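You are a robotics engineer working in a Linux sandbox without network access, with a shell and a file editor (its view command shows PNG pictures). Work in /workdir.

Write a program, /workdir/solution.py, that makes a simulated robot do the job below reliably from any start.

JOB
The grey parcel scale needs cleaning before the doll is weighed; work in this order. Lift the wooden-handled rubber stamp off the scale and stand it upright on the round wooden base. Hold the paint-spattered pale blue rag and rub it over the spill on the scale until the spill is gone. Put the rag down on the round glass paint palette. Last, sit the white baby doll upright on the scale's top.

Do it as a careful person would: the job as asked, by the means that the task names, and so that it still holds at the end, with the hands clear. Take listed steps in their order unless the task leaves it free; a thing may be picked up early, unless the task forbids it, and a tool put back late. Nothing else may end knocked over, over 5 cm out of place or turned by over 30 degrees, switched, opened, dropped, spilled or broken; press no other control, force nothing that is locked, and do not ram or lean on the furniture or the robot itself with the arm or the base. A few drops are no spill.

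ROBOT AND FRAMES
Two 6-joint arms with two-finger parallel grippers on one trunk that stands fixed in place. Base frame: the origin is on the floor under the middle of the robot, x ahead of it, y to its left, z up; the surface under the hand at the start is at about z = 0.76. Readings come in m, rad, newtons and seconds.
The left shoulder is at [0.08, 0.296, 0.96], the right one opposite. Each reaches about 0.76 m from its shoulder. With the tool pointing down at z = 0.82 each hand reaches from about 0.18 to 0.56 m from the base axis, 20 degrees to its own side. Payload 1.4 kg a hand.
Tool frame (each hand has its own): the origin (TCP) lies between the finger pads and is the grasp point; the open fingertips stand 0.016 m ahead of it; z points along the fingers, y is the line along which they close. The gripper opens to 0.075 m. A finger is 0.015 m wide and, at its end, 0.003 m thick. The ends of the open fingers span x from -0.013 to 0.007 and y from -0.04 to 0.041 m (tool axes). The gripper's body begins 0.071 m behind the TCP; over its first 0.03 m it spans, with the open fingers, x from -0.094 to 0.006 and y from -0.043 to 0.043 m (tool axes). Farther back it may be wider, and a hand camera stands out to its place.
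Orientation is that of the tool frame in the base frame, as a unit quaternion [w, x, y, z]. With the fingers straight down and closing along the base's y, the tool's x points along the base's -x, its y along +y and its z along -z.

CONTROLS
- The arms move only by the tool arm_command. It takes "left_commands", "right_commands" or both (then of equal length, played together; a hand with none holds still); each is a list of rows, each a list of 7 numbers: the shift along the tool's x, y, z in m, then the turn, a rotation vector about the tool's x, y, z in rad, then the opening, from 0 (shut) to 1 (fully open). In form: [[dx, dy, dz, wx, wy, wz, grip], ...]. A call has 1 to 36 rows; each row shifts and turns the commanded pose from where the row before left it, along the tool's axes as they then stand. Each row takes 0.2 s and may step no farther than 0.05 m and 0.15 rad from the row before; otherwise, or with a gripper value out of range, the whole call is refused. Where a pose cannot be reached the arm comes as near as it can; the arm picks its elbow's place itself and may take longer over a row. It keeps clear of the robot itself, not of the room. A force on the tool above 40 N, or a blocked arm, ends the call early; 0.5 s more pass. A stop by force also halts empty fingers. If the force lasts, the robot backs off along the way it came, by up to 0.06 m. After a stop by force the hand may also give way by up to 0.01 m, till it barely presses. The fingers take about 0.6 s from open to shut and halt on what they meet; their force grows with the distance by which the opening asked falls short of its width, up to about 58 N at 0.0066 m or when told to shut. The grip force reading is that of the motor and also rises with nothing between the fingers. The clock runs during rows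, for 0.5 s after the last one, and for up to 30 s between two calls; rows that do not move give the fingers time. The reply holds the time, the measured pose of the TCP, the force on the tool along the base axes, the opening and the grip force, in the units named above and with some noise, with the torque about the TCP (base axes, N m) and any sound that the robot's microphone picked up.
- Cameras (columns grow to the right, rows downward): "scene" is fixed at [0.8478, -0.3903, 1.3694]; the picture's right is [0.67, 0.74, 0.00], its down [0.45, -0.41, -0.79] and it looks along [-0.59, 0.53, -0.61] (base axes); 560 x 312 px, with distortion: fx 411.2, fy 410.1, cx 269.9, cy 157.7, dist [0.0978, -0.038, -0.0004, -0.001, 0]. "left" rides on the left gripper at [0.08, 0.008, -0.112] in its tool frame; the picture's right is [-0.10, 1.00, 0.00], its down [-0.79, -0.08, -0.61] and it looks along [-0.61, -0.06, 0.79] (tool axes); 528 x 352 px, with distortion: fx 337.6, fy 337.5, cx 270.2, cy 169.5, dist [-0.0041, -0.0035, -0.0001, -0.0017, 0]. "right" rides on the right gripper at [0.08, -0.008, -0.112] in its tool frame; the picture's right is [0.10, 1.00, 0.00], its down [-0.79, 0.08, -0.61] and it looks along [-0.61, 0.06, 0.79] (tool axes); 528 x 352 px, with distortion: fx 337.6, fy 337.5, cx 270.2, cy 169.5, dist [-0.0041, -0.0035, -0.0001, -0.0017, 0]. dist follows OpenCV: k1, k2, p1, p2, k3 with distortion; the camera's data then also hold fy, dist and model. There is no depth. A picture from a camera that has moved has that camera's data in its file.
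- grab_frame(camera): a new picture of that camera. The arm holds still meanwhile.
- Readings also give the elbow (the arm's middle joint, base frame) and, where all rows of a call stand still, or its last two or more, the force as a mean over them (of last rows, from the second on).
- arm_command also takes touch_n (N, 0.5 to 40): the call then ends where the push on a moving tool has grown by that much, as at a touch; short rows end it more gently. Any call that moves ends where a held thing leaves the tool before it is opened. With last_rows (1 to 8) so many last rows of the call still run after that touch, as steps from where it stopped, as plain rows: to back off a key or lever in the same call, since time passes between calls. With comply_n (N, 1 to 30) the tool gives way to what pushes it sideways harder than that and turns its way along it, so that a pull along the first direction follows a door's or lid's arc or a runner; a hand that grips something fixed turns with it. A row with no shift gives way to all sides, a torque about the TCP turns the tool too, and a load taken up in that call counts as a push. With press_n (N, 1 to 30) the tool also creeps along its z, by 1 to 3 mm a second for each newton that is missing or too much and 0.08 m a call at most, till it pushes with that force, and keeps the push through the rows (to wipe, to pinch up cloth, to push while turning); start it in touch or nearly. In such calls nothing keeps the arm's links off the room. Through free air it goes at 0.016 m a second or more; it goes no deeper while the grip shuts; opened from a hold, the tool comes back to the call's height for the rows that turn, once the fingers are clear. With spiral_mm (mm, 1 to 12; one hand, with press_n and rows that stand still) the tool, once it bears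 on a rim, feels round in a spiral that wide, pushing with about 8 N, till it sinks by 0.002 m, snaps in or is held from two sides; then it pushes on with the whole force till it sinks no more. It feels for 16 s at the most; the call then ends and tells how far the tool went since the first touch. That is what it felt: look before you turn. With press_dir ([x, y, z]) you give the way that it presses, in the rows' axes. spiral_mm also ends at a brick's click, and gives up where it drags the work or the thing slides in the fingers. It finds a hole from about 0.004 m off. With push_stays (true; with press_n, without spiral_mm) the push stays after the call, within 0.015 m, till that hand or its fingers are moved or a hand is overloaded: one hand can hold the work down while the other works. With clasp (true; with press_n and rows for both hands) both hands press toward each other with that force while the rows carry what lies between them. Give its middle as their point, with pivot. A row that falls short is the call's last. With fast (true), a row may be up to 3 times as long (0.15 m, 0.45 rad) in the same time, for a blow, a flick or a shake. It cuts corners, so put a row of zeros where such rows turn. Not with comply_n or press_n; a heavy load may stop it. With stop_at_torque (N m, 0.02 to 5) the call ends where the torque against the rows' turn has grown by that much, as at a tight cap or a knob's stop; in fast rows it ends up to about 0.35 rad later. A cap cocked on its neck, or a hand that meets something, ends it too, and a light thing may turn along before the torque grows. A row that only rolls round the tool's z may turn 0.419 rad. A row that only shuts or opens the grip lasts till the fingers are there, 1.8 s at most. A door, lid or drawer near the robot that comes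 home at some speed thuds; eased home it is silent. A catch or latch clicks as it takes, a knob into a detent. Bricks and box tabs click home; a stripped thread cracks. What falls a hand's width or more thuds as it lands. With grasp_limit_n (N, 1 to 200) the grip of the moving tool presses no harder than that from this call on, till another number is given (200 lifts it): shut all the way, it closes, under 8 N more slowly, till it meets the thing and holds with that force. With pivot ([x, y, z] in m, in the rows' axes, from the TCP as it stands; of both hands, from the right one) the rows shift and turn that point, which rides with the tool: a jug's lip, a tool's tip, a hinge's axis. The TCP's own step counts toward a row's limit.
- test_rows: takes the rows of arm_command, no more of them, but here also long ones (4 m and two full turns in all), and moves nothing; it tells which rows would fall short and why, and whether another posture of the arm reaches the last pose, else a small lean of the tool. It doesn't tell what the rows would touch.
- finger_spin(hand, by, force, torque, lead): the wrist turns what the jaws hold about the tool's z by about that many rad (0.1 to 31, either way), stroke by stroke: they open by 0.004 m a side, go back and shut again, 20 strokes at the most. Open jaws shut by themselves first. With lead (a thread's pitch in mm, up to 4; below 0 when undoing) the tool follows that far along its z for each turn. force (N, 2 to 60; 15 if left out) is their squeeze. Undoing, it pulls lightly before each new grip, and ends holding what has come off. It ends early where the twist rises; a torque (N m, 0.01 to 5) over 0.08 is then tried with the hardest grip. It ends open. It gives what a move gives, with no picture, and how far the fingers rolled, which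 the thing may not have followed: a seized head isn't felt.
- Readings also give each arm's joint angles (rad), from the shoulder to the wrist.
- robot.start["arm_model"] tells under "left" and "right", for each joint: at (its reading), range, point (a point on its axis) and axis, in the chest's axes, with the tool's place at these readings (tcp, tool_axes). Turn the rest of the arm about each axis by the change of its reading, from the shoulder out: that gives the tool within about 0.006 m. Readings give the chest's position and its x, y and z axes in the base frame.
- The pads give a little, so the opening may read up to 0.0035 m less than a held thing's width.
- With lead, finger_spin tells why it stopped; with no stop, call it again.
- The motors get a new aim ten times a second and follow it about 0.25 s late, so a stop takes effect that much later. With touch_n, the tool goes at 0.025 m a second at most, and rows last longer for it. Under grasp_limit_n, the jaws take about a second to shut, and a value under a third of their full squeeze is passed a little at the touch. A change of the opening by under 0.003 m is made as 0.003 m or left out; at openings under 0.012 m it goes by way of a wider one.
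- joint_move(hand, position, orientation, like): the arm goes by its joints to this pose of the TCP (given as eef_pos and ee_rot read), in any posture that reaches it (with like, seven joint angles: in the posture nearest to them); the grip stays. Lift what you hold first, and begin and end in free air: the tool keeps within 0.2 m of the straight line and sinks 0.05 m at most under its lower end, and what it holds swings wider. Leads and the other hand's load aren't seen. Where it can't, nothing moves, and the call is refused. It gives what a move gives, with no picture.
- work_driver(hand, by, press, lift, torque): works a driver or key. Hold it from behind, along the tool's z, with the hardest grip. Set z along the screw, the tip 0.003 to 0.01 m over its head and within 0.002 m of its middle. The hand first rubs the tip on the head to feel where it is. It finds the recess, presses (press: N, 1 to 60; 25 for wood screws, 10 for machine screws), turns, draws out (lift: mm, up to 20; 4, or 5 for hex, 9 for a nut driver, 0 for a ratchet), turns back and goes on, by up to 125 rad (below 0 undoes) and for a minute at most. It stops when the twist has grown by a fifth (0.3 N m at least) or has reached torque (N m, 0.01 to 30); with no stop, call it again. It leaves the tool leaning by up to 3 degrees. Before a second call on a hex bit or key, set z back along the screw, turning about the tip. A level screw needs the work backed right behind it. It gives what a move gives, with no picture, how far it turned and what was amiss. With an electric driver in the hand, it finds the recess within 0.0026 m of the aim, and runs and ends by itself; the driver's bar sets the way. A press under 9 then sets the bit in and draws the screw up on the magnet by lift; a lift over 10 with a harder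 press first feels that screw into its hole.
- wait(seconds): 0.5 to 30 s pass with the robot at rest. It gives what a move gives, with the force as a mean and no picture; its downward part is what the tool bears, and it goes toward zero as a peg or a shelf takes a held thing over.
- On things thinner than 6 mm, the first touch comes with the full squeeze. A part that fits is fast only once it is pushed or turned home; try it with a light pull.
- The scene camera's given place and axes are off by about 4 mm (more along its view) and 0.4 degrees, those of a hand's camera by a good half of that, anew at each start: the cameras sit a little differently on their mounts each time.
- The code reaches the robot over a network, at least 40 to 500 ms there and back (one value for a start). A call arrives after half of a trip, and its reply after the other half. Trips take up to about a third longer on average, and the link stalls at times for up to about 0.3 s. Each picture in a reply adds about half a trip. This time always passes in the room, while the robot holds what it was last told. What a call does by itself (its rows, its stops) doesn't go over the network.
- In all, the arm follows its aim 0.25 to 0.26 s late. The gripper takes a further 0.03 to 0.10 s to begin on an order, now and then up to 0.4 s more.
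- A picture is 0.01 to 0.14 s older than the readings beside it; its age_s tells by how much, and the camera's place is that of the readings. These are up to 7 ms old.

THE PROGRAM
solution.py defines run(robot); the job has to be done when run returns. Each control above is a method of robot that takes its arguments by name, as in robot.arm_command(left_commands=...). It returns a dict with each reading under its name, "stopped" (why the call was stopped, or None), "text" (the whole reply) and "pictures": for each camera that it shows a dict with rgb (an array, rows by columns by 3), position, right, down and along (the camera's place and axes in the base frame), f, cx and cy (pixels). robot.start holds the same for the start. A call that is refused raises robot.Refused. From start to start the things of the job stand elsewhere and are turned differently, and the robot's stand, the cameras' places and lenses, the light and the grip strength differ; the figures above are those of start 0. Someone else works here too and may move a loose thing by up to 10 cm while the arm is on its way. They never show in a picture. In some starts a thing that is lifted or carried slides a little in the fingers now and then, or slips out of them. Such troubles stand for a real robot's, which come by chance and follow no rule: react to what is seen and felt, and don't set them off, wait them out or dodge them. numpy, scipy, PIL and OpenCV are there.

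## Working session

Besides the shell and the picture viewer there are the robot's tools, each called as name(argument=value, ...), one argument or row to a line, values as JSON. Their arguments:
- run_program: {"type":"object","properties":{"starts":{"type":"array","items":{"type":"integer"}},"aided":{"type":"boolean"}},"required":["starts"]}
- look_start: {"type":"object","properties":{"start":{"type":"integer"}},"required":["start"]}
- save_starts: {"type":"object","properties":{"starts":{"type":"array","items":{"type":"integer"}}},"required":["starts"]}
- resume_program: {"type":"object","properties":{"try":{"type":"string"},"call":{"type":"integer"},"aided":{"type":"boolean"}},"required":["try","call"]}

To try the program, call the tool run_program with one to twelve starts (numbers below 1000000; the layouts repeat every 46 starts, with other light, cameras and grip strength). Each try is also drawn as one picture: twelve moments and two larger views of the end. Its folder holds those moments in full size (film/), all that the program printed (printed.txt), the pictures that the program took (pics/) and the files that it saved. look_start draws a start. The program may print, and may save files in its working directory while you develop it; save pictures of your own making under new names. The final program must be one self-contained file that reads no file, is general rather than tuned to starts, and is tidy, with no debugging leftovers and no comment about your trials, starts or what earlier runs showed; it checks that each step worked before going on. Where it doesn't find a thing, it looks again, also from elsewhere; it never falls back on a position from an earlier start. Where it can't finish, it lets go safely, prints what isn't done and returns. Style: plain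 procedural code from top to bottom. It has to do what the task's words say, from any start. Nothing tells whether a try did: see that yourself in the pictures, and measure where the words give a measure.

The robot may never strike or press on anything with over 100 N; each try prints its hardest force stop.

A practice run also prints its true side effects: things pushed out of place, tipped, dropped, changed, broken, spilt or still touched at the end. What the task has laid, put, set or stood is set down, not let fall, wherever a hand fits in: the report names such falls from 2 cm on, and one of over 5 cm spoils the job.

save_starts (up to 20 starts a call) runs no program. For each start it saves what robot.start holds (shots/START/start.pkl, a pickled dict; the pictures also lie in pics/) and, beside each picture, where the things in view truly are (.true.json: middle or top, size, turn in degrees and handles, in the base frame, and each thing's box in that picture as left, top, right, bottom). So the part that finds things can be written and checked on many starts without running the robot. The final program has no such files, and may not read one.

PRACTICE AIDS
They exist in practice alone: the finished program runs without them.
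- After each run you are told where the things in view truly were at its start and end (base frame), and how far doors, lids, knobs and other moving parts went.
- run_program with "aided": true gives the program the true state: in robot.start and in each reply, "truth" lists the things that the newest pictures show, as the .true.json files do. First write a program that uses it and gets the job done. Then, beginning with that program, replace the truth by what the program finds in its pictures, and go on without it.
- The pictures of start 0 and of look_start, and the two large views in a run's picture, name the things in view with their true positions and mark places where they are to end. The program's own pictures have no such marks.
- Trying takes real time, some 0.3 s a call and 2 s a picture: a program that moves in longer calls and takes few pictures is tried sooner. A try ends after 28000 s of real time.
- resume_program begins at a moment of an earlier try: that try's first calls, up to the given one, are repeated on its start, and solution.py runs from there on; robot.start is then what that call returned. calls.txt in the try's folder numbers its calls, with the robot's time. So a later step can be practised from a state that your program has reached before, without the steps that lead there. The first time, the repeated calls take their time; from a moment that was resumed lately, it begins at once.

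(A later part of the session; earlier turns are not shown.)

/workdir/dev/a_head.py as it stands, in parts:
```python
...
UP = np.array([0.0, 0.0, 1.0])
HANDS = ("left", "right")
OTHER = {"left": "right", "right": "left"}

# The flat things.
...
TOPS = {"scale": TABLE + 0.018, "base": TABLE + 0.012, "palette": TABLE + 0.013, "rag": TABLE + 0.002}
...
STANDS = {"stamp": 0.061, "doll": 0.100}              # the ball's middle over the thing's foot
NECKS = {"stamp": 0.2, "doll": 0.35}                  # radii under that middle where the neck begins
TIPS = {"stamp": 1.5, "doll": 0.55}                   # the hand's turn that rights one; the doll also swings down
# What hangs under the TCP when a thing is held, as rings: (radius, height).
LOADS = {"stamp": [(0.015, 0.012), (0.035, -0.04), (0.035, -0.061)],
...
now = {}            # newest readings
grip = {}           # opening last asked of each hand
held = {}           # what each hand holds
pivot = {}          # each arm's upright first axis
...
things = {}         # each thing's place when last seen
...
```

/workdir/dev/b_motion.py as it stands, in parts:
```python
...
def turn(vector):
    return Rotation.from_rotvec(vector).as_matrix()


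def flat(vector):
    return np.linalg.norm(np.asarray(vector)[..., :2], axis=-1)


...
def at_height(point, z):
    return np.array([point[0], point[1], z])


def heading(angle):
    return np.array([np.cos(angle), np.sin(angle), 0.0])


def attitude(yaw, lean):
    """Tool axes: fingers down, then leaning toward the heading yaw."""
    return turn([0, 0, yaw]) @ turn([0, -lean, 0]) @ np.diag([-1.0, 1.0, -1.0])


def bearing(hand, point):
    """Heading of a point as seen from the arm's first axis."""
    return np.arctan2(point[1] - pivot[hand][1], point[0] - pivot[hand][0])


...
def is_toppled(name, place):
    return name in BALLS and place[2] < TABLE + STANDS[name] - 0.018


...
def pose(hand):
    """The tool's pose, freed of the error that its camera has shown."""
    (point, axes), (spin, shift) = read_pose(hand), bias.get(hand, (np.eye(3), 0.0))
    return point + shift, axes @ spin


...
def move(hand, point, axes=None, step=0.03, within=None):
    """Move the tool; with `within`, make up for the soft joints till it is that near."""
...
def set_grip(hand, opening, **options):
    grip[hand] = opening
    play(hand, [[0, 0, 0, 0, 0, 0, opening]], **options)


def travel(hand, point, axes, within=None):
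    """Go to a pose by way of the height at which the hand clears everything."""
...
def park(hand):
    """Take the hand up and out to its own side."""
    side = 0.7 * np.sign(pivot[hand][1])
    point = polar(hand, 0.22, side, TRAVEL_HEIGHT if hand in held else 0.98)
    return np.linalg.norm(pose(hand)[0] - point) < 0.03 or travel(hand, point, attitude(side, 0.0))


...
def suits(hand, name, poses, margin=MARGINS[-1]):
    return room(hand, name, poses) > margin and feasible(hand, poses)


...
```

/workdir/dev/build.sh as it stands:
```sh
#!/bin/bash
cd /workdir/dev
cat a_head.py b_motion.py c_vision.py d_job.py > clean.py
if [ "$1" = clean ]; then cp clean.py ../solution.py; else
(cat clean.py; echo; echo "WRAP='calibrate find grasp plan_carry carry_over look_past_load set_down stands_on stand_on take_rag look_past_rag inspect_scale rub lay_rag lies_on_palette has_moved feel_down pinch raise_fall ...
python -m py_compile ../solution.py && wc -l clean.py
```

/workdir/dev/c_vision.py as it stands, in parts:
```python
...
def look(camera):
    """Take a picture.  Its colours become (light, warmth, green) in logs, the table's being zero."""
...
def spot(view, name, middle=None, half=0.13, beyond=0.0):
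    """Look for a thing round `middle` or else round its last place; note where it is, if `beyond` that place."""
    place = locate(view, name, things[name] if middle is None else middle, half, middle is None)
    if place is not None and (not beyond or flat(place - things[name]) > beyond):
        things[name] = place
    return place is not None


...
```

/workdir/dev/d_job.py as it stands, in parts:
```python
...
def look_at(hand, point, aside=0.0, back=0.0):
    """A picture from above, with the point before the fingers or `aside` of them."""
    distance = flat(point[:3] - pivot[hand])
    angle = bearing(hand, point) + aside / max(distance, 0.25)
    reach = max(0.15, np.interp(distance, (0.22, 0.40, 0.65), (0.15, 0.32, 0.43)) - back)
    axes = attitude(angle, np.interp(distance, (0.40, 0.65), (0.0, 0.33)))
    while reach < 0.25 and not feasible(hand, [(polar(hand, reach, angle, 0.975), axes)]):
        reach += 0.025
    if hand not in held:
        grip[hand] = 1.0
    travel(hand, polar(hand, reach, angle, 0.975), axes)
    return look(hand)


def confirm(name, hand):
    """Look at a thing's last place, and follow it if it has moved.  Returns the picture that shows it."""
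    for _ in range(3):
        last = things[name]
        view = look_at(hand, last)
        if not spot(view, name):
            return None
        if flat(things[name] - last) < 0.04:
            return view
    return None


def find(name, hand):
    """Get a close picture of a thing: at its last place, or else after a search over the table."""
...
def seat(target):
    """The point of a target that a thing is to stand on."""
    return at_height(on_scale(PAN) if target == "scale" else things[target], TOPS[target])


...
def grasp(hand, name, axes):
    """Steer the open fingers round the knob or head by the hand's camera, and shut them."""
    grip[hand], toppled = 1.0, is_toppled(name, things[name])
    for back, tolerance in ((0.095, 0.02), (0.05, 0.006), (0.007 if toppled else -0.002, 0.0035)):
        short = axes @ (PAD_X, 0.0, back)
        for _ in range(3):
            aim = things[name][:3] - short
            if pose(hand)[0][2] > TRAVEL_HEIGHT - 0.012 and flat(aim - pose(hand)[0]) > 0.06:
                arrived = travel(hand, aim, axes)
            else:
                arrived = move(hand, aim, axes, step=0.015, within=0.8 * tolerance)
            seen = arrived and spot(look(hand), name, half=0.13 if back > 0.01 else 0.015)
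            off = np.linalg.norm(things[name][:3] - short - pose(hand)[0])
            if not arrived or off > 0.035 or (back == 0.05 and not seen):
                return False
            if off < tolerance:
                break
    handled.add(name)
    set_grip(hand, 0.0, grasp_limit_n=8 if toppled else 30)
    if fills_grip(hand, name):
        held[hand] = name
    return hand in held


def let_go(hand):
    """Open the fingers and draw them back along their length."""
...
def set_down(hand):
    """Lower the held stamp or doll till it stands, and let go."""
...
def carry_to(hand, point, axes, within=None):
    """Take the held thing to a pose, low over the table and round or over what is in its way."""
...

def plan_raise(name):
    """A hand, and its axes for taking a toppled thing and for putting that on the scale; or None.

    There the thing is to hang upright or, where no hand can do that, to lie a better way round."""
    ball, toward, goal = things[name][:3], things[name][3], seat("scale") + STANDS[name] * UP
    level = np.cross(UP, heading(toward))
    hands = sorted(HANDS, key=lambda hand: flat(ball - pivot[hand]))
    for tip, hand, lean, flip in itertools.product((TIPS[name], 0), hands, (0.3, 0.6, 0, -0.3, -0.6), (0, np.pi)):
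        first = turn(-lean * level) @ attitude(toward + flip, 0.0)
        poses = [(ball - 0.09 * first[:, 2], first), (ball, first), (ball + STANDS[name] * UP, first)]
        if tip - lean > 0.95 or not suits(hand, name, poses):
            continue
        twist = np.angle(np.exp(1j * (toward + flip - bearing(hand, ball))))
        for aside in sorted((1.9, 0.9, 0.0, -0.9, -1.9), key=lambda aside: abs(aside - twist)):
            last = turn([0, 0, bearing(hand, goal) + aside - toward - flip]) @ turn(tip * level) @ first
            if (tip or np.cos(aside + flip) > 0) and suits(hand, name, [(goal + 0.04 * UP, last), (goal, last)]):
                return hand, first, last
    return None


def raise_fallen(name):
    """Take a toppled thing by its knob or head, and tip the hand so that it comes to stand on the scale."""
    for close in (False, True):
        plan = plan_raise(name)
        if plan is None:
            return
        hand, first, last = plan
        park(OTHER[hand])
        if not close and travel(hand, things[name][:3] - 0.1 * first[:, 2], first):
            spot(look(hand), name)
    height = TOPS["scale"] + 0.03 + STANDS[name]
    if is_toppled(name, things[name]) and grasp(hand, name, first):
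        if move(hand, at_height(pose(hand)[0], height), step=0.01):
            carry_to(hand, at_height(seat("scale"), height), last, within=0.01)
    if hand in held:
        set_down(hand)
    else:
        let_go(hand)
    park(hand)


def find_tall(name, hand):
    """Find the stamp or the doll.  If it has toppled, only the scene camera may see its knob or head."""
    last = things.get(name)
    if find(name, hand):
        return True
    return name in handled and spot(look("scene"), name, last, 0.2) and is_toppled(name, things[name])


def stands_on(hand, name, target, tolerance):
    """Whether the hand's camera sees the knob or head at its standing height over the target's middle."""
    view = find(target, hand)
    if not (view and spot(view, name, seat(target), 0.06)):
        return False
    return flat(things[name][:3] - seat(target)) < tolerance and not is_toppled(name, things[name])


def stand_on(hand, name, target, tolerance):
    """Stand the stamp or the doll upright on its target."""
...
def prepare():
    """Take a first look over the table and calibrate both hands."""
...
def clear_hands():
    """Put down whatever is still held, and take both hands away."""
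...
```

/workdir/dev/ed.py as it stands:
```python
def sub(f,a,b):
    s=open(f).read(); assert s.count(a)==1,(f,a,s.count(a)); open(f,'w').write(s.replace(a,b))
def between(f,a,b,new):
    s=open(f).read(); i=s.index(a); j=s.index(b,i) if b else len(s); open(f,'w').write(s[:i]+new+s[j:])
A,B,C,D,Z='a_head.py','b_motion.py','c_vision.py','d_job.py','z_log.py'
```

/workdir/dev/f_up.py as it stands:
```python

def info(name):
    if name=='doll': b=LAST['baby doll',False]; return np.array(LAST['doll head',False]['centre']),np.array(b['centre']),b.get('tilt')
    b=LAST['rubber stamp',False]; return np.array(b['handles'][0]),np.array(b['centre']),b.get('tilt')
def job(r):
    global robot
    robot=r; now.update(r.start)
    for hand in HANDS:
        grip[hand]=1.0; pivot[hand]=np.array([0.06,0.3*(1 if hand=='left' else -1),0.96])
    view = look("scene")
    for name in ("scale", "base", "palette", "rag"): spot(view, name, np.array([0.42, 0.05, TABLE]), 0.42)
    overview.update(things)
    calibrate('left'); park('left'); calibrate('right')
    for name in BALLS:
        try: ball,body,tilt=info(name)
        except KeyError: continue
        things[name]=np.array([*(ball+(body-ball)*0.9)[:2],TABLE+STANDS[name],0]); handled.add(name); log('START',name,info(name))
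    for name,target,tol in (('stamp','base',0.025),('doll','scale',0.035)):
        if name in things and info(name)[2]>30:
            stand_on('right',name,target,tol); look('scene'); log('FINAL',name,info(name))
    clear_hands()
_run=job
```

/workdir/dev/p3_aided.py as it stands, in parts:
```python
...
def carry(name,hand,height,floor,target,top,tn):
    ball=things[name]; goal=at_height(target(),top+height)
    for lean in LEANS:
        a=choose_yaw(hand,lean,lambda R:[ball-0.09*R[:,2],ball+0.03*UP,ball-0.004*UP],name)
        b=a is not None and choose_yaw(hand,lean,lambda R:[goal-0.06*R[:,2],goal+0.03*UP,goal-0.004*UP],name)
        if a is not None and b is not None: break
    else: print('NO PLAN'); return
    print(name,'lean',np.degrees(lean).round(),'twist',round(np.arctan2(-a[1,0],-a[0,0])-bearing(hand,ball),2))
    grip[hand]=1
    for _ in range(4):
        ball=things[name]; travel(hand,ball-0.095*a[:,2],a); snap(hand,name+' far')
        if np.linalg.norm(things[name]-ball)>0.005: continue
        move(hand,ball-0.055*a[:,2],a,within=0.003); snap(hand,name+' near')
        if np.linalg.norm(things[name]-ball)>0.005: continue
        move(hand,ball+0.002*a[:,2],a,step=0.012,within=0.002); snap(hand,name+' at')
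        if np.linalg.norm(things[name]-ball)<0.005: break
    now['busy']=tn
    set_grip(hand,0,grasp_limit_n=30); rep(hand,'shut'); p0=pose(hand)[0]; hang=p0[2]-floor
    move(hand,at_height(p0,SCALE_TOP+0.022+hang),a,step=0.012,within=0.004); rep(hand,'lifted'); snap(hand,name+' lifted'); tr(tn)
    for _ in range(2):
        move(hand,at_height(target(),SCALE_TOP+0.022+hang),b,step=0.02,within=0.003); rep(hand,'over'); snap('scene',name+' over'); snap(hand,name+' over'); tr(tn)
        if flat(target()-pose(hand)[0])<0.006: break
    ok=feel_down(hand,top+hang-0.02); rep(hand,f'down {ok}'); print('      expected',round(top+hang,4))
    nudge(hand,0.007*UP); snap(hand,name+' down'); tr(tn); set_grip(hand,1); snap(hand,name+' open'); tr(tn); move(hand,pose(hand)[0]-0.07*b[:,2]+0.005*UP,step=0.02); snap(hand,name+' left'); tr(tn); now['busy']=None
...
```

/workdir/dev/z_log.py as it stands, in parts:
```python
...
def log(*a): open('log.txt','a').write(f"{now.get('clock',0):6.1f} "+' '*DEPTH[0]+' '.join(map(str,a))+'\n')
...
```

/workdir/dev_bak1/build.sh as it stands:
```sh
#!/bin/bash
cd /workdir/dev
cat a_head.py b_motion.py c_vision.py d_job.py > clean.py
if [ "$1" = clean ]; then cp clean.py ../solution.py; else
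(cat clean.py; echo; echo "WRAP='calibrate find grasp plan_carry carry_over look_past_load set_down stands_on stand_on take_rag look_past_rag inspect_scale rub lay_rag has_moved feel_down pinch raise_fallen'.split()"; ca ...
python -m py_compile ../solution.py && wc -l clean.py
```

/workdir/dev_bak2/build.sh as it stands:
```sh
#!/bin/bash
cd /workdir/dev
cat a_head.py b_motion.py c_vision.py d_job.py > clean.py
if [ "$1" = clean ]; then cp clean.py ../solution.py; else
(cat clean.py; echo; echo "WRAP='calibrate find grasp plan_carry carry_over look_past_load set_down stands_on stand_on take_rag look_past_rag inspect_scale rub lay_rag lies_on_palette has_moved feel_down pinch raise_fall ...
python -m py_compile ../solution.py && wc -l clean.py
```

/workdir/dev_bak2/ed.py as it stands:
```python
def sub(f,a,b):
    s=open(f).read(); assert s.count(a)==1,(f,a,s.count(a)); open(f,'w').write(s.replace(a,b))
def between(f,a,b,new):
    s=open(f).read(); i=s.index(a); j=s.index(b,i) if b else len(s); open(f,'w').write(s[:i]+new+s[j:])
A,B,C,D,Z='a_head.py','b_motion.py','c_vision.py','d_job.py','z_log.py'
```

resume_program(
  try="015_start2303",
  call=122,
  aided=true,
)

```text
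start 2303: the program ran to its end; ended at 339 s after 582 calls; force stops 0; side effects: doll tipped; stamp tipped; stamp was dropped, not set down; rubber stamp was let fall 7 cm into its place; picture: runs/021_start2303/film.png
truly, at the start (base frame, m): rubber stamp middle [0.346, 0.081, 0.817], turned 130.0 degrees; display base top [0.458, -0.197, 0.771], turned 18.0 degrees; paint rag middle [0.253, 0.308, 0.761], its own corners [[0.143, 0.401, 0.761], [0.158, 0.204, 0.761], [0.356, 0.218, 0.761], [0.341, 0.415, 0.761]], 100% lying open; glass lid palette middle [0.502, 0.33, 0.768], turned -99.0 degrees; baby doll middle [0.303, -0.243, 0.795], turned 2.0 degrees; parcel scale pan top [0.298, 0.07, 0.778], turned -90.0 degrees; doll head middle [0.303, -0.241, 0.86], turned to -0.0 degrees (shut 0.0, open 90.0); doll left arm middle [0.268, -0.226, 0.805], turned to -0.0 degrees (shut 0.0, open 60.0); doll right arm middle [0.337, -0.224, 0.805], turned to -0.0 degrees (shut 0.0, open 60.0); parcel scale middle [0.28, 0.07, 0.769], turned -90.0 degrees; silicone finger cap middle [0.448, 0.457, 0.767], turned 161.0 degrees; doll left leg middle [0.276, -0.213, 0.771], turned to -0.0 degrees (shut 0.0, open 80.0); doll right leg middle [0.327, -0.211, 0.771], turned to -0.0 degrees (shut 0.0, open 80.0); glue trimming middle [0.602, 0.138, 0.761], its own corners [[0.588, 0.15, 0.761], [0.603, 0.132, 0.761], [0.614, 0.13, 0.761], [0.616, 0.137, 0.761]], 100% lying open; silicone finger cap middle [0.5, 0.473, 0.767], turned -137.0 degrees; moss bag middle [0.529, 0.04, 0.77]
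truly, at the end (base frame, m): rubber stamp middle [0.444, -0.018, 0.776], turned 115.0 degrees; display base top [0.458, -0.197, 0.771], turned 18.0 degrees; paint rag middle [0.253, 0.308, 0.761], its own corners [[0.143, 0.401, 0.761], [0.158, 0.204, 0.761], [0.356, 0.218, 0.761], [0.341, 0.415, 0.761]], 100% lying open; glass lid palette middle [0.502, 0.33, 0.768], turned -99.0 degrees; baby doll middle [0.417, 0.178, 0.786], turned 174.0 degrees; parcel scale pan top [0.298, 0.07, 0.778], turned -90.0 degrees; silicone finger cap middle [0.448, 0.457, 0.767], turned 161.0 degrees; silicone finger cap middle [0.5, 0.473, 0.767], turned -137.0 degrees; doll head middle [0.432, 0.24, 0.795], turned to 0.2 degrees (shut 0.0, open 90.0); doll right arm middle [0.408, 0.185, 0.824], turned to -0.0 degrees (shut 0.0, open 60.0); display base middle [0.458, -0.197, 0.766], turned 18.0 degrees; doll right leg middle [0.415, 0.149, 0.823], turned to 0.0 degrees (shut 0.0, open 80.0); doll left arm middle [0.456, 0.181, 0.775], turned to -0.0 degrees (shut 0.0, open 60.0); doll left leg middle [0.451, 0.145, 0.787], turned to 0.0 degrees (shut 0.0, open 80.0)
truly, parts that move: doll head turns from 0 (shut) to 90 (open) degrees: -0 at the start, -0 to 0.2 on the way, 0.2 at the end; doll left arm turns from 0 (shut) to 60 (open) degrees: -0 at the start, -0 to -0 on the way, -0 at the end; doll right arm turns from 0 (shut) to 60 (open) degrees: -0 at the start, -0 to -0 on the way, -0 at the end; doll left leg turns from 0 (shut) to 80 (open) degrees: -0 at the start, -0 to -0 on the way, 0 at the end; doll right leg turns from 0 (shut) to 80 (open) degrees: -0 at the start, -0 to -0 on the way, 0 at the end; glue gun trigger turns from 0 (shut) to 17 (open) degrees: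 -0 at the start, -0 to -0 on the way, -0 at the end; loaded glue stick slides from 0 (shut) to 110 (open) mm: 0 at the start, 0 to 0 on the way, 0 at the end; glue gun switch slides from 0 (shut) to 8 (open) mm: 8 at the start, 8 to 8 on the way, 8 at the end
```

```bash
cd /workdir/runs/; cut -c1-200 021*/log.txt | tail -n +14 | grep -v "find \|feel_down"
```

```text
 145.6 < calibrate True bias [ 0.1 -0.8 -3.8] [0.004, 0.003, -0.007]
 145.6 START stamp (array([ 0.464, -0.009,  0.776]), array([ 0.444, -0.018,  0.776]), 89)
 145.6 START doll (array([0.449, 0.152, 0.788]), array([0.411, 0.1  , 0.797]), 98)
 145.6 > stand_on right stamp base 0.025
 149.3   spot base #3 right [0.454, -0.2, 0.773, -0.06] r [0.83] other None shift [-11   0   1] err [-4 -3  7] 0.2s
 151.0   spot stamp #4 right [0.467, -0.01, 0.771, 3.665] r [0.94] other 0.72 shift [ 21   7 -50] err [ 3 -1 -5] 0.7s
 151.0  > raise_fallen stamp
 151.0   > plan_raise stamp
 151.0   < plan_raise None 
 151.0  < raise_fallen None 
 153.2   spot base #5 right [0.454, -0.2, 0.773, -0.119] r [0.83] other 0.03 shift [-1  0  0] err [-4 -3  7] 0.2s
 154.8   spot stamp #6 right [0.467, -0.009, 0.771, 3.578] r [0.92] other None shift [ 0  1 -1] err [ 3  0 -5] 0.6s
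 154.8  > raise_fallen stamp
 154.8   > plan_raise stamp
 154.8   < plan_raise None 
 154.8  < raise_fallen None 
 156.9   spot base #7 right [0.454, -0.2, 0.773, -0.06] r [0.84] other 0.01 shift [0 0 0] err [-4 -3  7] 0.2s
 158.6   spot stamp #8 right [0.467, -0.01, 0.771, 3.665] r [0.93] other None shift [0 0 0] err [ 3 -1 -5] 0.6s
 158.6  > raise_fallen stamp
 158.6   > plan_raise stamp
 158.6   < plan_raise None 
 158.6  < raise_fallen None 
 160.7   spot base #9 right [0.454, -0.199, 0.773, -0.079] r [0.83] other 0.01 shift [0 0 0] err [-4 -2  7] 0.2s
 162.4   spot stamp #10 right [0.467, -0.01, 0.771, 3.665] r [0.93] other None shift [0 0 0] err [ 3 -1 -5] 0.6s
 162.4  > raise_fallen stamp
 162.4   > plan_raise stamp
 162.4   < plan_raise None 
 162.4  < raise_fallen None 
 164.5   spot base #11 right [0.454, -0.2, 0.773, -0.13] r [0.82] other 0.08 shift [ 0 -1  0] err [-4 -3  7] 0.2s
 166.2   spot stamp #12 right [0.467, -0.01, 0.771, 3.665] r [0.92] other None shift [0 0 0] err [ 3 -1 -5] 0.7s
 166.2  > raise_fallen stamp
 166.2   > plan_raise stamp
 166.2   < plan_raise None 
 166.2  < raise_fallen None 
 168.3   spot base #13 right [0.454, -0.2, 0.773, -0.101] r [0.83] other 0.07 shift [0 1 0] err [-4 -3  7] 0.2s
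 170.0   spot stamp #14 right [0.467, -0.01, 0.771, 3.578] r [0.91] other None shift [0 1 0] err [ 3 -1 -5] 0.7s
 170.0  > raise_fallen stamp
 170.0   > plan_raise stamp
 170.0   < plan_raise None 
 170.0  < raise_fallen None 
 172.2   spot base #15 right [0.454, -0.2, 0.773, -0.049] r [0.84] other 0.07 shift [0 0 0] err [-4 -3  7] 0.2s
 173.9   spot stamp #16 right [0.467, -0.009, 0.771, 3.665] r [0.92] other None shift [0 0 0] err [ 3  0 -5] 0.7s
 173.9  > raise_fallen stamp
 173.9   > plan_raise stamp
 173.9   < plan_raise None 
 173.9  < raise_fallen None 
 176.0   spot base #17 right [0.454, -0.2, 0.773, -0.075] r [0.84] other 0.01 shift [-1  0  0] err [-4 -3  7] 0.2s
 177.7   spot stamp #18 right [0.467, -0.01, 0.771, 3.665] r [0.92] other None shift [0 0 0] err [ 3 -1 -5] 0.7s
 177.7  > raise_fallen stamp
 177.7   > plan_raise stamp
 177.7   < plan_raise None 
 177.7  < raise_fallen None 
 177.7 < stand_on False tcp [0.353, -0.091, 0.978] op 0.0747 0.1 Fz -0.5
 177.7 FINAL stamp (array([ 0.464, -0.009,  0.776]), array([ 0.444, -0.018,  0.776]), 89)
 177.7 > stand_on right doll scale 0.035
 180.0   spot scale #20 right [0.283, 0.066, 0.778, 0.017] r [0.79] other 0.23 shift [0 0 0] err [ 3 -4  9] 0.5s
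 181.8   spot doll #21 right [0.417, 0.097, 0.783, 0.785] r [0.55] other 0.5 shift [  2  -8 -77] err [-32 -55  -5] 1.0s
 181.8  > raise_fallen doll
 181.8   > plan_raise doll
 181.8   < plan_raise (right,<(3, 3)>,<(3, 3)>) 
 186.7   spot doll #22 right [0.415, 0.098, 0.789, 0.873] r [0.54] other None shift [-2  2  6] err [-34 -54   1] 1.2s
 186.7   > plan_raise doll
 186.7   < plan_raise (right,<(3, 3)>,<(3, 3)>) 
 186.7   > grasp right doll <(3, 3)>
 189.7    spot doll #23 right [0.418, 0.106, 0.783, 1.047] r [0.52] other None shift [ 3  7 -6] err [-31 -46  -5] 1.2s
 189.7    MOVED baby doll [0.411 0.1   0.797] -> [0.415 0.108 0.792] 151.0 93
 192.4    MISS doll #24 right  r [0] other 0.4 shift None err None 1.2s
 192.4   < grasp False tcp [0.396, 0.079, 0.823] op 0.0747 0.1 Fz 0.4 rubber stamp:[0.444, -0.018, 0.776] tilt 89 baby doll:[0.415, 0.108, 0.792] tilt 93
 201.6  < raise_fallen None 
 205.2   spot scale #25 right [0.284, 0.066, 0.778, 0.016] r [0.81] other 0.22 shift [1 0 0] err [ 4 -4  9] 0.5s
 206.9   MISS doll #26 right  r [0] other 0.56 shift None err None 0.9s
 208.9   MISS doll #27 right  r [0] other 0.51 shift None err None 0.9s
 211.3   MISS doll #28 right  r [0] other 0.43 shift None err None 0.9s
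 213.9   MISS doll #29 right  r [0] other 0.54 shift None err None 0.9s
 216.2   MISS doll #30 right  r [0] other 0.45 shift None err None 0.8s
 218.4   MISS doll #31 right  r [0] other 0.31 shift None err None 0.9s
 221.4   MISS doll #32 right  r [0] other 0.28 shift None err None 0.9s
 223.7   MISS doll #33 right  r [0] other 0.49 shift None err None 0.8s
 226.1   MISS doll #34 right  r [0] other 0.46 shift None err None 0.9s
 228.6   MISS doll #35 right  r [0] other 0.4 shift None err None 0.8s
 231.2   MISS doll #36 right  r [0] other 0.5 shift None err None 0.8s
 233.5   MISS doll #37 right  r [0] other 0.25 shift None err None 0.8s
 233.5  spot doll #38 scene [0.446, 0.163, 0.792, 4.625] r [0.75] other 0.55 shift None err [ 4 -4  2] 0.5s
 233.5  > raise_fallen doll
 233.5   > plan_raise doll
 233.5   < plan_raise (left,<(3, 3)>,<(3, 3)>) 
 241.4   spot doll #39 left [0.441, 0.153, 0.797, 4.451] r [0.88] other None shift [ -5 -10   5] err [ -1 -14   7] 1.1s
 241.4   > plan_raise doll
 241.4   < plan_raise (left,<(3, 3)>,<(3, 3)>) 
 241.4   > grasp left doll <(3, 3)>
 243.8    spot doll #40 left [0.44, 0.152, 0.793, 4.363] r [0.9] other None shift [-1 -1 -4] err [ -2 -15   3] 1.1s
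 246.4    spot doll #41 left [0.442, 0.156, 0.788, 4.363] r [0.92] other None shift [ 2  4 -5] err [  0 -11  -2] 1.3s
 248.5    spot doll #42 left [0.443, 0.159, 0.788, 4.451] r [0.91] other None shift [1 3 0] err [ 1 -8 -2] 1.3s
 250.7    spot doll #43 left [0.444, 0.16, 0.791, 4.451] r [0.91] other None shift [1 1 3] err [ 2 -7  1] 1.3s
 254.2    spot doll #44 left [0.444, 0.161, 0.788, 4.451] r [0.66] other None shift [ 1  1 -3] err [ 2 -6 -2] 1.1s
 257.6   < grasp True tcp [0.443, 0.165, 0.796] op 0.0553 7.1 Fz 1.4 rubber stamp:[0.444, -0.018, 0.776] tilt 89 baby doll:[0.415, 0.106, 0.791] tilt 91
 263.7   STOP left doll None ['stopped in row 12 (left hand): the held thing left the tool; the commanded pose is now the measured one'] [0.441, 0.166, 0.898] 0.0
 270.8  < raise_fallen None 
 274.5   spot scale #45 right [0.282, 0.067, 0.777, 0.018] r [0.83] other 0.25 shift [-2  1 -1] err [ 2 -3  8] 0.5s
 276.3   spot doll #46 right [0.452, 0.185, 0.851, 0.0] r [0.5] other 0.4 shift [11 19 63] err [ 20 -55  56] 1.0s
 276.3  > plan_carry right doll scale
 276.3  < plan_carry (0.803,<(3, 3)>) tcp [0.317, 0.014, 0.975] op 0.0747 0.0 Fz -2.9
 276.3  > grasp right doll <(3, 3)>
 280.2   MISS doll #47 right  r [0] other 0.64 shift None err None 1.1s
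 283.4   spot doll #48 right [0.434, 0.238, 0.793, 0.698] r [0.65] other 0.41 shift [-18  53 -58] err [ 2 -2 -2] 1.3s
 283.4  < grasp False tcp [0.43, 0.158, 0.885] op 0.0747 0.1 Fz -0.6 rubber stamp:[0.444, -0.018, 0.776] tilt 89 baby doll:[0.417, 0.178, 0.786] tilt 84
 289.1   spot scale #49 right [0.281, 0.066, 0.779, 0.02] r [0.82] other 0.24 shift [-1  0  1] err [ 1 -4 10] 0.5s
 290.9   spot doll #50 right [0.442, 0.247, 0.787, 4.712] r [0.63] other None shift [ 8  9 -6] err [10  7 -8] 1.0s
 290.9  > raise_fallen doll
 290.9   > plan_raise doll
 290.9   < plan_raise None 
 290.9  < raise_fallen None 
 298.2   spot scale #51 right [0.282, 0.067, 0.779, 0.017] r [0.81] other 0.17 shift [1 0 0] err [ 2 -3 10] 0.5s
 300.0   spot doll #52 right [0.437, 0.238, 0.793, 4.712] r [0.64] other None shift [-5 -9  7] err [ 5 -2 -2] 1.0s
 300.0  > raise_fallen doll
 300.0   > plan_raise doll
 300.0   < plan_raise None 
 300.0  < raise_fallen None 
 307.3   spot scale #53 right [0.282, 0.067, 0.778, 0.019] r [0.82] other 0.28 shift [0 0 0] err [ 2 -3  9] 0.5s
 309.1   spot doll #54 right [0.443, 0.247, 0.786, 4.712] r [0.62] other 0.58 shift [ 6  9 -7] err [11  7 -9] 1.0s
 309.1  > raise_fallen doll
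 309.1   > plan_raise doll
 309.1   < plan_raise None 
 309.1  < raise_fallen None 
 316.6   spot scale #55 right [0.282, 0.067, 0.779, 0.018] r [0.82] other 0.28 shift [0 0 1] err [ 2 -3 10] 0.5s
 318.4   spot doll #56 right [0.438, 0.237, 0.794, 4.712] r [0.62] other None shift [ -6 -10   8] err [ 6 -3 -1] 1.0s
 318.4  > raise_fallen doll
 318.4   > plan_raise doll
 318.4   < plan_raise None 
 318.4  < raise_fallen None 
 326.2   spot scale #57 right [0.282, 0.067, 0.778, 0.017] r [0.82] other 0.24 shift [0 0 0] err [ 2 -3  9] 0.5s
 328.0   spot doll #58 right [0.443, 0.247, 0.786, 4.712] r [0.62] other 0.58 shift [ 5 10 -8] err [11  7 -9] 1.0s
 328.0  > raise_fallen doll
 328.0   > plan_raise doll
 328.0   < plan_raise None 
 328.0  < raise_fallen None 
 328.0 < stand_on False tcp [0.301, 0.048, 0.976] op 0.0747 0.0 Fz -3.6
 328.0 FINAL doll (array([0.432, 0.24 , 0.795]), array([0.417, 0.178, 0.786]), 84)
 338.6 END
```

```bash
cd /workdir/dev; python - <<'E'
exec(open('ed.py').read())
sub(A,'''TIPS = {"stamp": 1.5, "doll": 0.55}                   # the hand's turn that rights one; the doll also swings down
''','')
sub(A,'''OTHER = {"left": "right", "right": "left"}
''','')
sub(D,'''    grip[hand], toppled = 1.0, is_toppled(name, things[name])
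    for back, tolerance in ((0.095, 0.02), (0.05, 0.006), (0.007 if toppled else -0.002, 0.0035)):
''','''    grip[hand] = 1.0
    low = name == "stamp" and is_toppled(name, things[name])
    for back, tolerance in ((0.095, 0.02), (0.05, 0.006), (0.005 if low else -0.002, 0.0035)):
''')
sub(D,'''grasp_limit_n=8 if toppled else 30)''','''grasp_limit_n=30)''')
sub(D,'''        if not spot(view, name):
            return None
''','''        if not spot(view, name, last if name in handled else None):
            return None
''')
between(D,'def plan_raise(','def find_tall(','''def plan_raise(name):
    """A hand, and its axes for taking a toppled thing and for putting that on the scale; or None.

    There the thing is to hang upright or, where no hand can tip so far, to lie a better way round."""
    ball, toward, goal = things[name][:3], things[name][3], seat("scale") + STANDS[name] * UP
    level = np.cross(UP, heading(toward))
    hands = sorted(HANDS, key=lambda hand: flat(ball - pivot[hand]))
    ways = [(1.5, 0.6), (0, 0), (0, -0.3), (0, 0.3), (0, -0.6), (0, 0.6)]
    for (tip, lean), hand, flip in itertools.product(ways, hands, (0, np.pi)):
        first = turn(-lean * level) @ attitude(toward + flip, 0.0)
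        if not suits(hand, name, [(ball + shift, first) for shift in (-0.09 * first[:, 2], 0, STANDS[name] * UP)]):
            continue
        twist = np.angle(np.exp(1j * (toward + flip - bearing(hand, ball))))
        for aside in sorted((1.9, 0.9, 0.0, -0.9, -1.9), key=lambda aside: abs(aside - twist)):
            last = turn([0, 0, bearing(hand, goal) + aside - toward - flip]) @ turn(tip * level) @ first
            if (tip or np.cos(aside + flip) > 0) and suits(hand, name, [(goal + 0.04 * UP, last), (goal, last)]):
                return hand, first, last
    return None


def raise_fallen(name):
    """Take a toppled thing by its knob or head and put it on the scale.  Returns whether there is a way to try."""
    for close in (False, True):
        plan = all(park(hand) for hand in HANDS) and plan_raise(name)
        if not plan:
            return False
        hand, first, last = plan
        if not close and travel(hand, things[name][:3] - 0.1 * first[:, 2], first):
            spot(look(hand), name)
    height = TOPS["scale"] + 0.03 + STANDS[name]
    if is_toppled(name, things[name]) and grasp(hand, name, first):
        if move(hand, at_height(pose(hand)[0], height), step=0.01):
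            carry_to(hand, at_height(seat("scale"), height), last, within=0.01)
    if hand in held:
        set_down(hand)
    else:
        let_go(hand)
    return park(hand)


''')
sub(D,'''            raise_fallen(name)
            continue
''','''            if not raise_fallen(name):
                return False
            continue
''')
E
./build.sh f_up.py
```

```text
1136 clean.py
```

resume_program(
  try="015_start2302",
  call=209,
  aided=true,
)

```text
start 2302: the program ran to its end; ended at 234 s after 21 calls; force stops 0; side effects: stamp tipped; stamp was dropped, not set down; rubber stamp was let fall 7 cm into its place; picture: runs/022_start2302/film.png
truly, at the start (base frame, m): rubber stamp middle [0.433, 0.107, 0.817], turned -140.0 degrees; display base top [0.647, -0.09, 0.771], turned -123.0 degrees; paint rag middle [0.353, 0.358, 0.761], its own corners [[0.243, 0.451, 0.761], [0.258, 0.254, 0.761], [0.456, 0.268, 0.761], [0.441, 0.465, 0.761]], 100% lying open; glass lid palette middle [0.585, 0.366, 0.768], turned 14.0 degrees; baby doll middle [0.287, -0.089, 0.795], turned 123.0 degrees; parcel scale pan top [0.398, 0.12, 0.778], turned -90.0 degrees; doll head middle [0.285, -0.09, 0.86], turned to -0.0 degrees (shut 0.0, open 90.0); doll right arm middle [0.253, -0.07, 0.805], turned to -0.0 degrees (shut 0.0, open 60.0); parcel scale tare button middle [0.294, 0.065, 0.779], slid to -0.0 (shut 0.0, open 0.002); doll left arm middle [0.29, -0.128, 0.805], turned to -0.0 degrees (shut 0.0, open 60.0); doll right leg middle [0.247, -0.085, 0.771], turned to -0.0 degrees (shut 0.0, open 80.0); doll left leg middle [0.275, -0.127, 0.771], turned to -0.0 degrees (shut 0.0, open 80.0); parcel scale middle [0.38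, 0.12, 0.769], turned -90.0 degrees; moss bag middle [0.629, 0.09, 0.77]; silicone finger cap middle [0.548, 0.507, 0.767], turned 161.0 degrees; display base middle [0.647, -0.09, 0.766], turned -123.0 degrees
truly, at the end (base frame, m): rubber stamp middle [0.434, -0.026, 0.776], turned -143.0 degrees; display base top [0.647, -0.09, 0.771], turned -123.0 degrees; paint rag middle [0.353, 0.358, 0.761], its own corners [[0.243, 0.451, 0.761], [0.258, 0.254, 0.761], [0.456, 0.268, 0.761], [0.441, 0.465, 0.761]], 100% lying open; glass lid palette middle [0.585, 0.366, 0.768], turned 14.0 degrees; baby doll middle [0.416, 0.127, 0.813], turned 130.0 degrees; parcel scale pan top [0.398, 0.12, 0.778], turned -90.0 degrees; doll right arm middle [0.38, 0.142, 0.823], turned to -0.0 degrees (shut 0.0, open 60.0); silicone finger cap middle [0.548, 0.507, 0.767], turned 161.0 degrees; doll head middle [0.415, 0.126, 0.878], turned to 0.0 degrees (shut 0.0, open 90.0); doll right leg middle [0.376, 0.127, 0.789], turned to 0.0 degrees (shut 0.0, open 80.0); parcel scale middle [0.38, 0.12, 0.769], turned -90.0 degrees; silicone finger cap middle [0.6, 0.523, 0.767], turned -137.0 degrees; doll left arm middle [0.424, 0.089, 0.823], turned to -0.0 degrees (shut 0.0, open 60.0); parcel scale tare button middle [0.294, 0.065, 0.779], slid to -0.0 (shut 0.0, open 0.002); doll left leg middle [0.409, 0.087, 0.789], turned to 0.0 degrees (shut 0.0, open 80.0)
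truly, parts that move: doll head turns from 0 (shut) to 90 (open) degrees: -0 at the start, -0 to -0 on the way, 0 at the end; doll right arm turns from 0 (shut) to 60 (open) degrees: -0 at the start, -0 to -0 on the way, -0 at the end; parcel scale tare button slides from 0 (shut) to 2 (open) mm: -0 at the start, -0 to -0 on the way, -0 at the end; doll left arm turns from 0 (shut) to 60 (open) degrees: -0 at the start, -0 to -0 on the way, -0 at the end; doll right leg turns from 0 (shut) to 80 (open) degrees: -0 at the start, -0 to 0.2 on the way, 0 at the end; doll left leg turns from 0 (shut) to 80 (open) degrees: -0 at the start, -0 to 0.2 on the way, 0 at the end
```

resume_program(
  try="015_start2307",
  call=151,
  aided=true,
)

```text
start 2307: the program ran to its end; ended at 230 s after 36 calls; force stops 0; side effects: doll tipped; stamp was dropped, not set down; rubber stamp was let fall 5 cm into its place; picture: runs/023_start2307/film.png
truly, at the start (base frame, m): rubber stamp middle [0.509, 0.059, 0.817], turned 3.0 degrees; display base top [0.555, -0.183, 0.771], turned -66.0 degrees; paint rag middle [0.403, 0.308, 0.761], its own corners [[0.293, 0.401, 0.761], [0.308, 0.204, 0.761], [0.506, 0.218, 0.761], [0.491, 0.415, 0.761]], 100% lying open; glass lid palette middle [0.641, 0.302, 0.768], turned 89.0 degrees; baby doll middle [0.325, -0.243, 0.795], turned -10.0 degrees; parcel scale pan top [0.448, 0.07, 0.778], turned -90.0 degrees; doll head middle [0.325, -0.241, 0.86], turned to -0.0 degrees (shut 0.0, open 90.0); doll right arm middle [0.362, -0.231, 0.805], turned to -0.0 degrees (shut 0.0, open 60.0); doll left arm middle [0.294, -0.219, 0.805], turned to -0.0 degrees (shut 0.0, open 60.0); doll right leg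 middle [0.356, -0.217, 0.771], turned to -0.0 degrees (shut 0.0, open 80.0); doll left leg middle [0.305, -0.208, 0.771], turned to -0.0 degrees (shut 0.0, open 80.0); parcel scale middle [0.43, 0.07, 0.769], turned -90.0 degrees; parcel scale tare button middle [0.344, 0.015, 0.779], slid to -0.0 (shut 0.0, open 0.002); display base middle [0.555, -0.183, 0.766], turned -66.0 degrees; moss bag middle [0.679, 0.04, 0.77]; silicone finger cap middle [0.598, 0.457, 0.767], turned 161.0 degrees
truly, at the end (base frame, m): rubber stamp middle [0.498, -0.117, 0.799], turned -8.0 degrees; display base top [0.557, -0.185, 0.771], turned -66.0 degrees; paint rag middle [0.403, 0.308, 0.761], its own corners [[0.293, 0.401, 0.761], [0.308, 0.204, 0.761], [0.506, 0.218, 0.761], [0.491, 0.415, 0.761]], 100% lying open; glass lid palette middle [0.641, 0.302, 0.768], turned 89.0 degrees; baby doll middle [0.389, -0.114, 0.786], turned 9.0 degrees; parcel scale pan top [0.448, 0.07, 0.778], turned -90.0 degrees; doll head middle [0.391, -0.178, 0.795], turned to 0.0 degrees (shut 0.0, open 90.0); doll left arm middle [0.352, -0.127, 0.775], turned to -0.0 degrees (shut 0.0, open 60.0); doll right arm middle [0.4, -0.119, 0.824], turned to -0.0 degrees (shut 0.0, open 60.0); doll left leg middle [0.348, -0.091, 0.787], turned to 0.0 degrees (shut 0.0, open 80.0); doll right leg middle [0.383, -0.086, 0.823], turned to 0.0 degrees (shut 0.0, open 80.0); silicone finger cap middle [0.598, 0.457, 0.767], turned 161.0 degrees
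truly, parts that move: doll head turns from 0 (shut) to 90 (open) degrees: -0 at the start, -0 to -0 on the way, 0 at the end; doll right arm turns from 0 (shut) to 60 (open) degrees: -0 at the start, -0 to -0 on the way, -0 at the end; doll left arm turns from 0 (shut) to 60 (open) degrees: -0 at the start, -0 to -0 on the way, -0 at the end; doll right leg turns from 0 (shut) to 80 (open) degrees: -0 at the start, -0 to -0 on the way, 0 at the end; doll left leg turns from 0 (shut) to 80 (open) degrees: -0 at the start, -0 to -0 on the way, 0 at the end; parcel scale tare button slides from 0 (shut) to 2 (open) mm: -0 at the start, -0 to -0 on the way, -0 at the end
```

```bash
cd /workdir/runs/; for d in 022* 023*; do echo $d; cut -c1-190 $d/log.txt | tail -n +14 | grep -v "find \|feel_down\|> plan\|spot base\|spot scale\|> set_d\|> gras" | head -n 60; done
```

```text
022_start2302
 224.5 < calibrate True bias [0.4 0.  5.8] [-0.01, -0.008, -0.004]
 224.5 START stamp (array([ 0.42 , -0.009,  0.776]), array([ 0.434, -0.026,  0.776]), 89)
 224.5 START doll (array([0.415, 0.126, 0.878]), array([0.416, 0.127, 0.813]), 0)
 224.5 > stand_on right stamp base 0.025
 229.9   spot stamp #4 right [0.42, -0.02, 0.778, 5.323] r [0.86] other 0.46 shift [-13   4 -43] err [  0 -11   2] 0.5s
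 229.9  > raise_fallen stamp
 233.7   < plan_raise None 
 233.7  < raise_fallen False 
 233.7 < stand_on False tcp [0.229, -0.445, 0.985] op 0.0749 0.1 Fz 2.8
 233.7 FINAL stamp (array([ 0.42 , -0.009,  0.776]), array([ 0.434, -0.026,  0.776]), 89)
 233.7 END
023_start2307
 198.8 < calibrate True bias [-1.   4.5  2.5] [0.008, -0.016, -0.003]
 198.8 START stamp (array([ 0.498, -0.117,  0.821]), array([ 0.498, -0.117,  0.799]), 0)
 198.8 START doll (array([ 0.391, -0.178,  0.795]), array([ 0.389, -0.114,  0.786]), 84)
 198.8 > stand_on right doll scale 0.035
 204.4   spot doll #4 right [0.402, -0.185, 0.785, 1.396] r [0.83] other 0.33 shift [ 13 -64 -75] err [ 11  -7 -10] 0.8s
 206.7   spot doll #5 right [0.403, -0.189, 0.785, 1.396] r [0.81] other 0.43 shift [ 1 -4  0] err [ 12 -11 -10] 0.9s
 206.7  > raise_fallen doll
 210.3   < plan_raise (right,<(3, 3)>,<(3, 3)>) 
 217.5   spot doll #6 right [0.4, -0.19, 0.792, 2.443] r [0.9] other None shift [-4 -1  7] err [  9 -12  -3] 1.3s
 225.8   < plan_raise None 
 225.8  < raise_fallen False 
 225.8 < stand_on False tcp [0.232, -0.442, 0.983] op 0.075 0.1 Fz 1.5
 225.8 FINAL doll (array([ 0.391, -0.178,  0.795]), array([ 0.389, -0.114,  0.786]), 84)
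 225.8 END
```

```bash
cd /workdir/dev; python - <<'E'
exec(open('ed.py').read())
between(D,'def raise_fallen(','def stands_on(','''def raise_fallen(name):
    """Take a toppled thing by its knob or head and put it on the scale.  Returns whether there is a way to try."""
    plan = all(park(hand) for hand in HANDS) and plan_raise(name)
    if not plan:
        return False
    hand, first, last = plan
    height = TOPS["scale"] + 0.03 + STANDS[name]
    if grasp(hand, name, first) and move(hand, at_height(pose(hand)[0], height), step=0.01):
        carry_to(hand, at_height(seat("scale"), height), last, within=0.01)
    if hand in held:
        set_down(hand)
    else:
        let_go(hand)
    return park(hand)


def find_with_either(name, hand):
    """Find a thing with this hand's camera or else, from another side, with the other's."""
    return find(name, hand) or (park(hand) and find(name, OTHER[hand]) and park(OTHER[hand]))


''')
sub(D,"find_tall(name, hand)","find_with_either(name, hand)")
sub(A,'''HANDS = ("left", "right")
''','''HANDS = ("left", "right")
OTHER = {"left": "right", "right": "left"}
''')
E
cat > f_tp.py <<'E'

def info(name):
    if name=='doll': b=LAST['baby doll',False]; return np.array(LAST['doll head',False]['centre']),np.array(b['centre']),b.get('tilt')
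    b=LAST['rubber stamp',False]; return np.array(b['handles'][0]),np.array(b['centre']),b.get('tilt')
DONE=set(); RNG=[None]
_lpl=look_past_load
def look_past_load(hand,target,lean,height):
    name=held[hand]
    if name in DONE: return _lpl(hand,target,lean,height)
    DONE.add(name); rng=RNG[0]; p=pose(hand)[0]
    mid=at_height(p+rng.uniform(0.35,0.7)*(seat(target)-p),height); ax=attitude(bearing(hand,mid),lean)
    carry_to(hand,mid,ax)
    for _ in range(20):
        t=turn(0.65*heading(rng.uniform(0,6.28)))@ax
        if t[2,2]<-0.6 and suits(hand,name,[(mid-0.015*UP,t)]): break
    move(hand,mid-0.015*UP,t); set_grip(hand,1.0); now.update(robot.wait(seconds=1.5)); held.pop(hand,None)
    things[name]=np.append(at_height(mid,things[name][2]),0); look('scene'); log('DROP',name,info(name))
    return False
def job(r):
    global robot
    robot=r; now.update(r.start); DONE.clear(); RNG[0]=np.random.default_rng(int(abs(r.start['pictures']['scene']['position'][0])*1e4))
    for hand in HANDS:
        grip[hand]=1.0; pivot[hand]=at_height(robot.start["arm_model"][hand]["point"][0], now["chest position"][2])
    prepare()
    for name,target,tol in (('stamp','base',0.025),('doll','scale',0.035)):
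        ok=stand_on('right',name,target,tol); park('right'); look('scene'); log('FINAL',name,ok,info(name))
    clear_hands()
_run=job
E
./build.sh f_tp.py
```

```text
1130 clean.py
```

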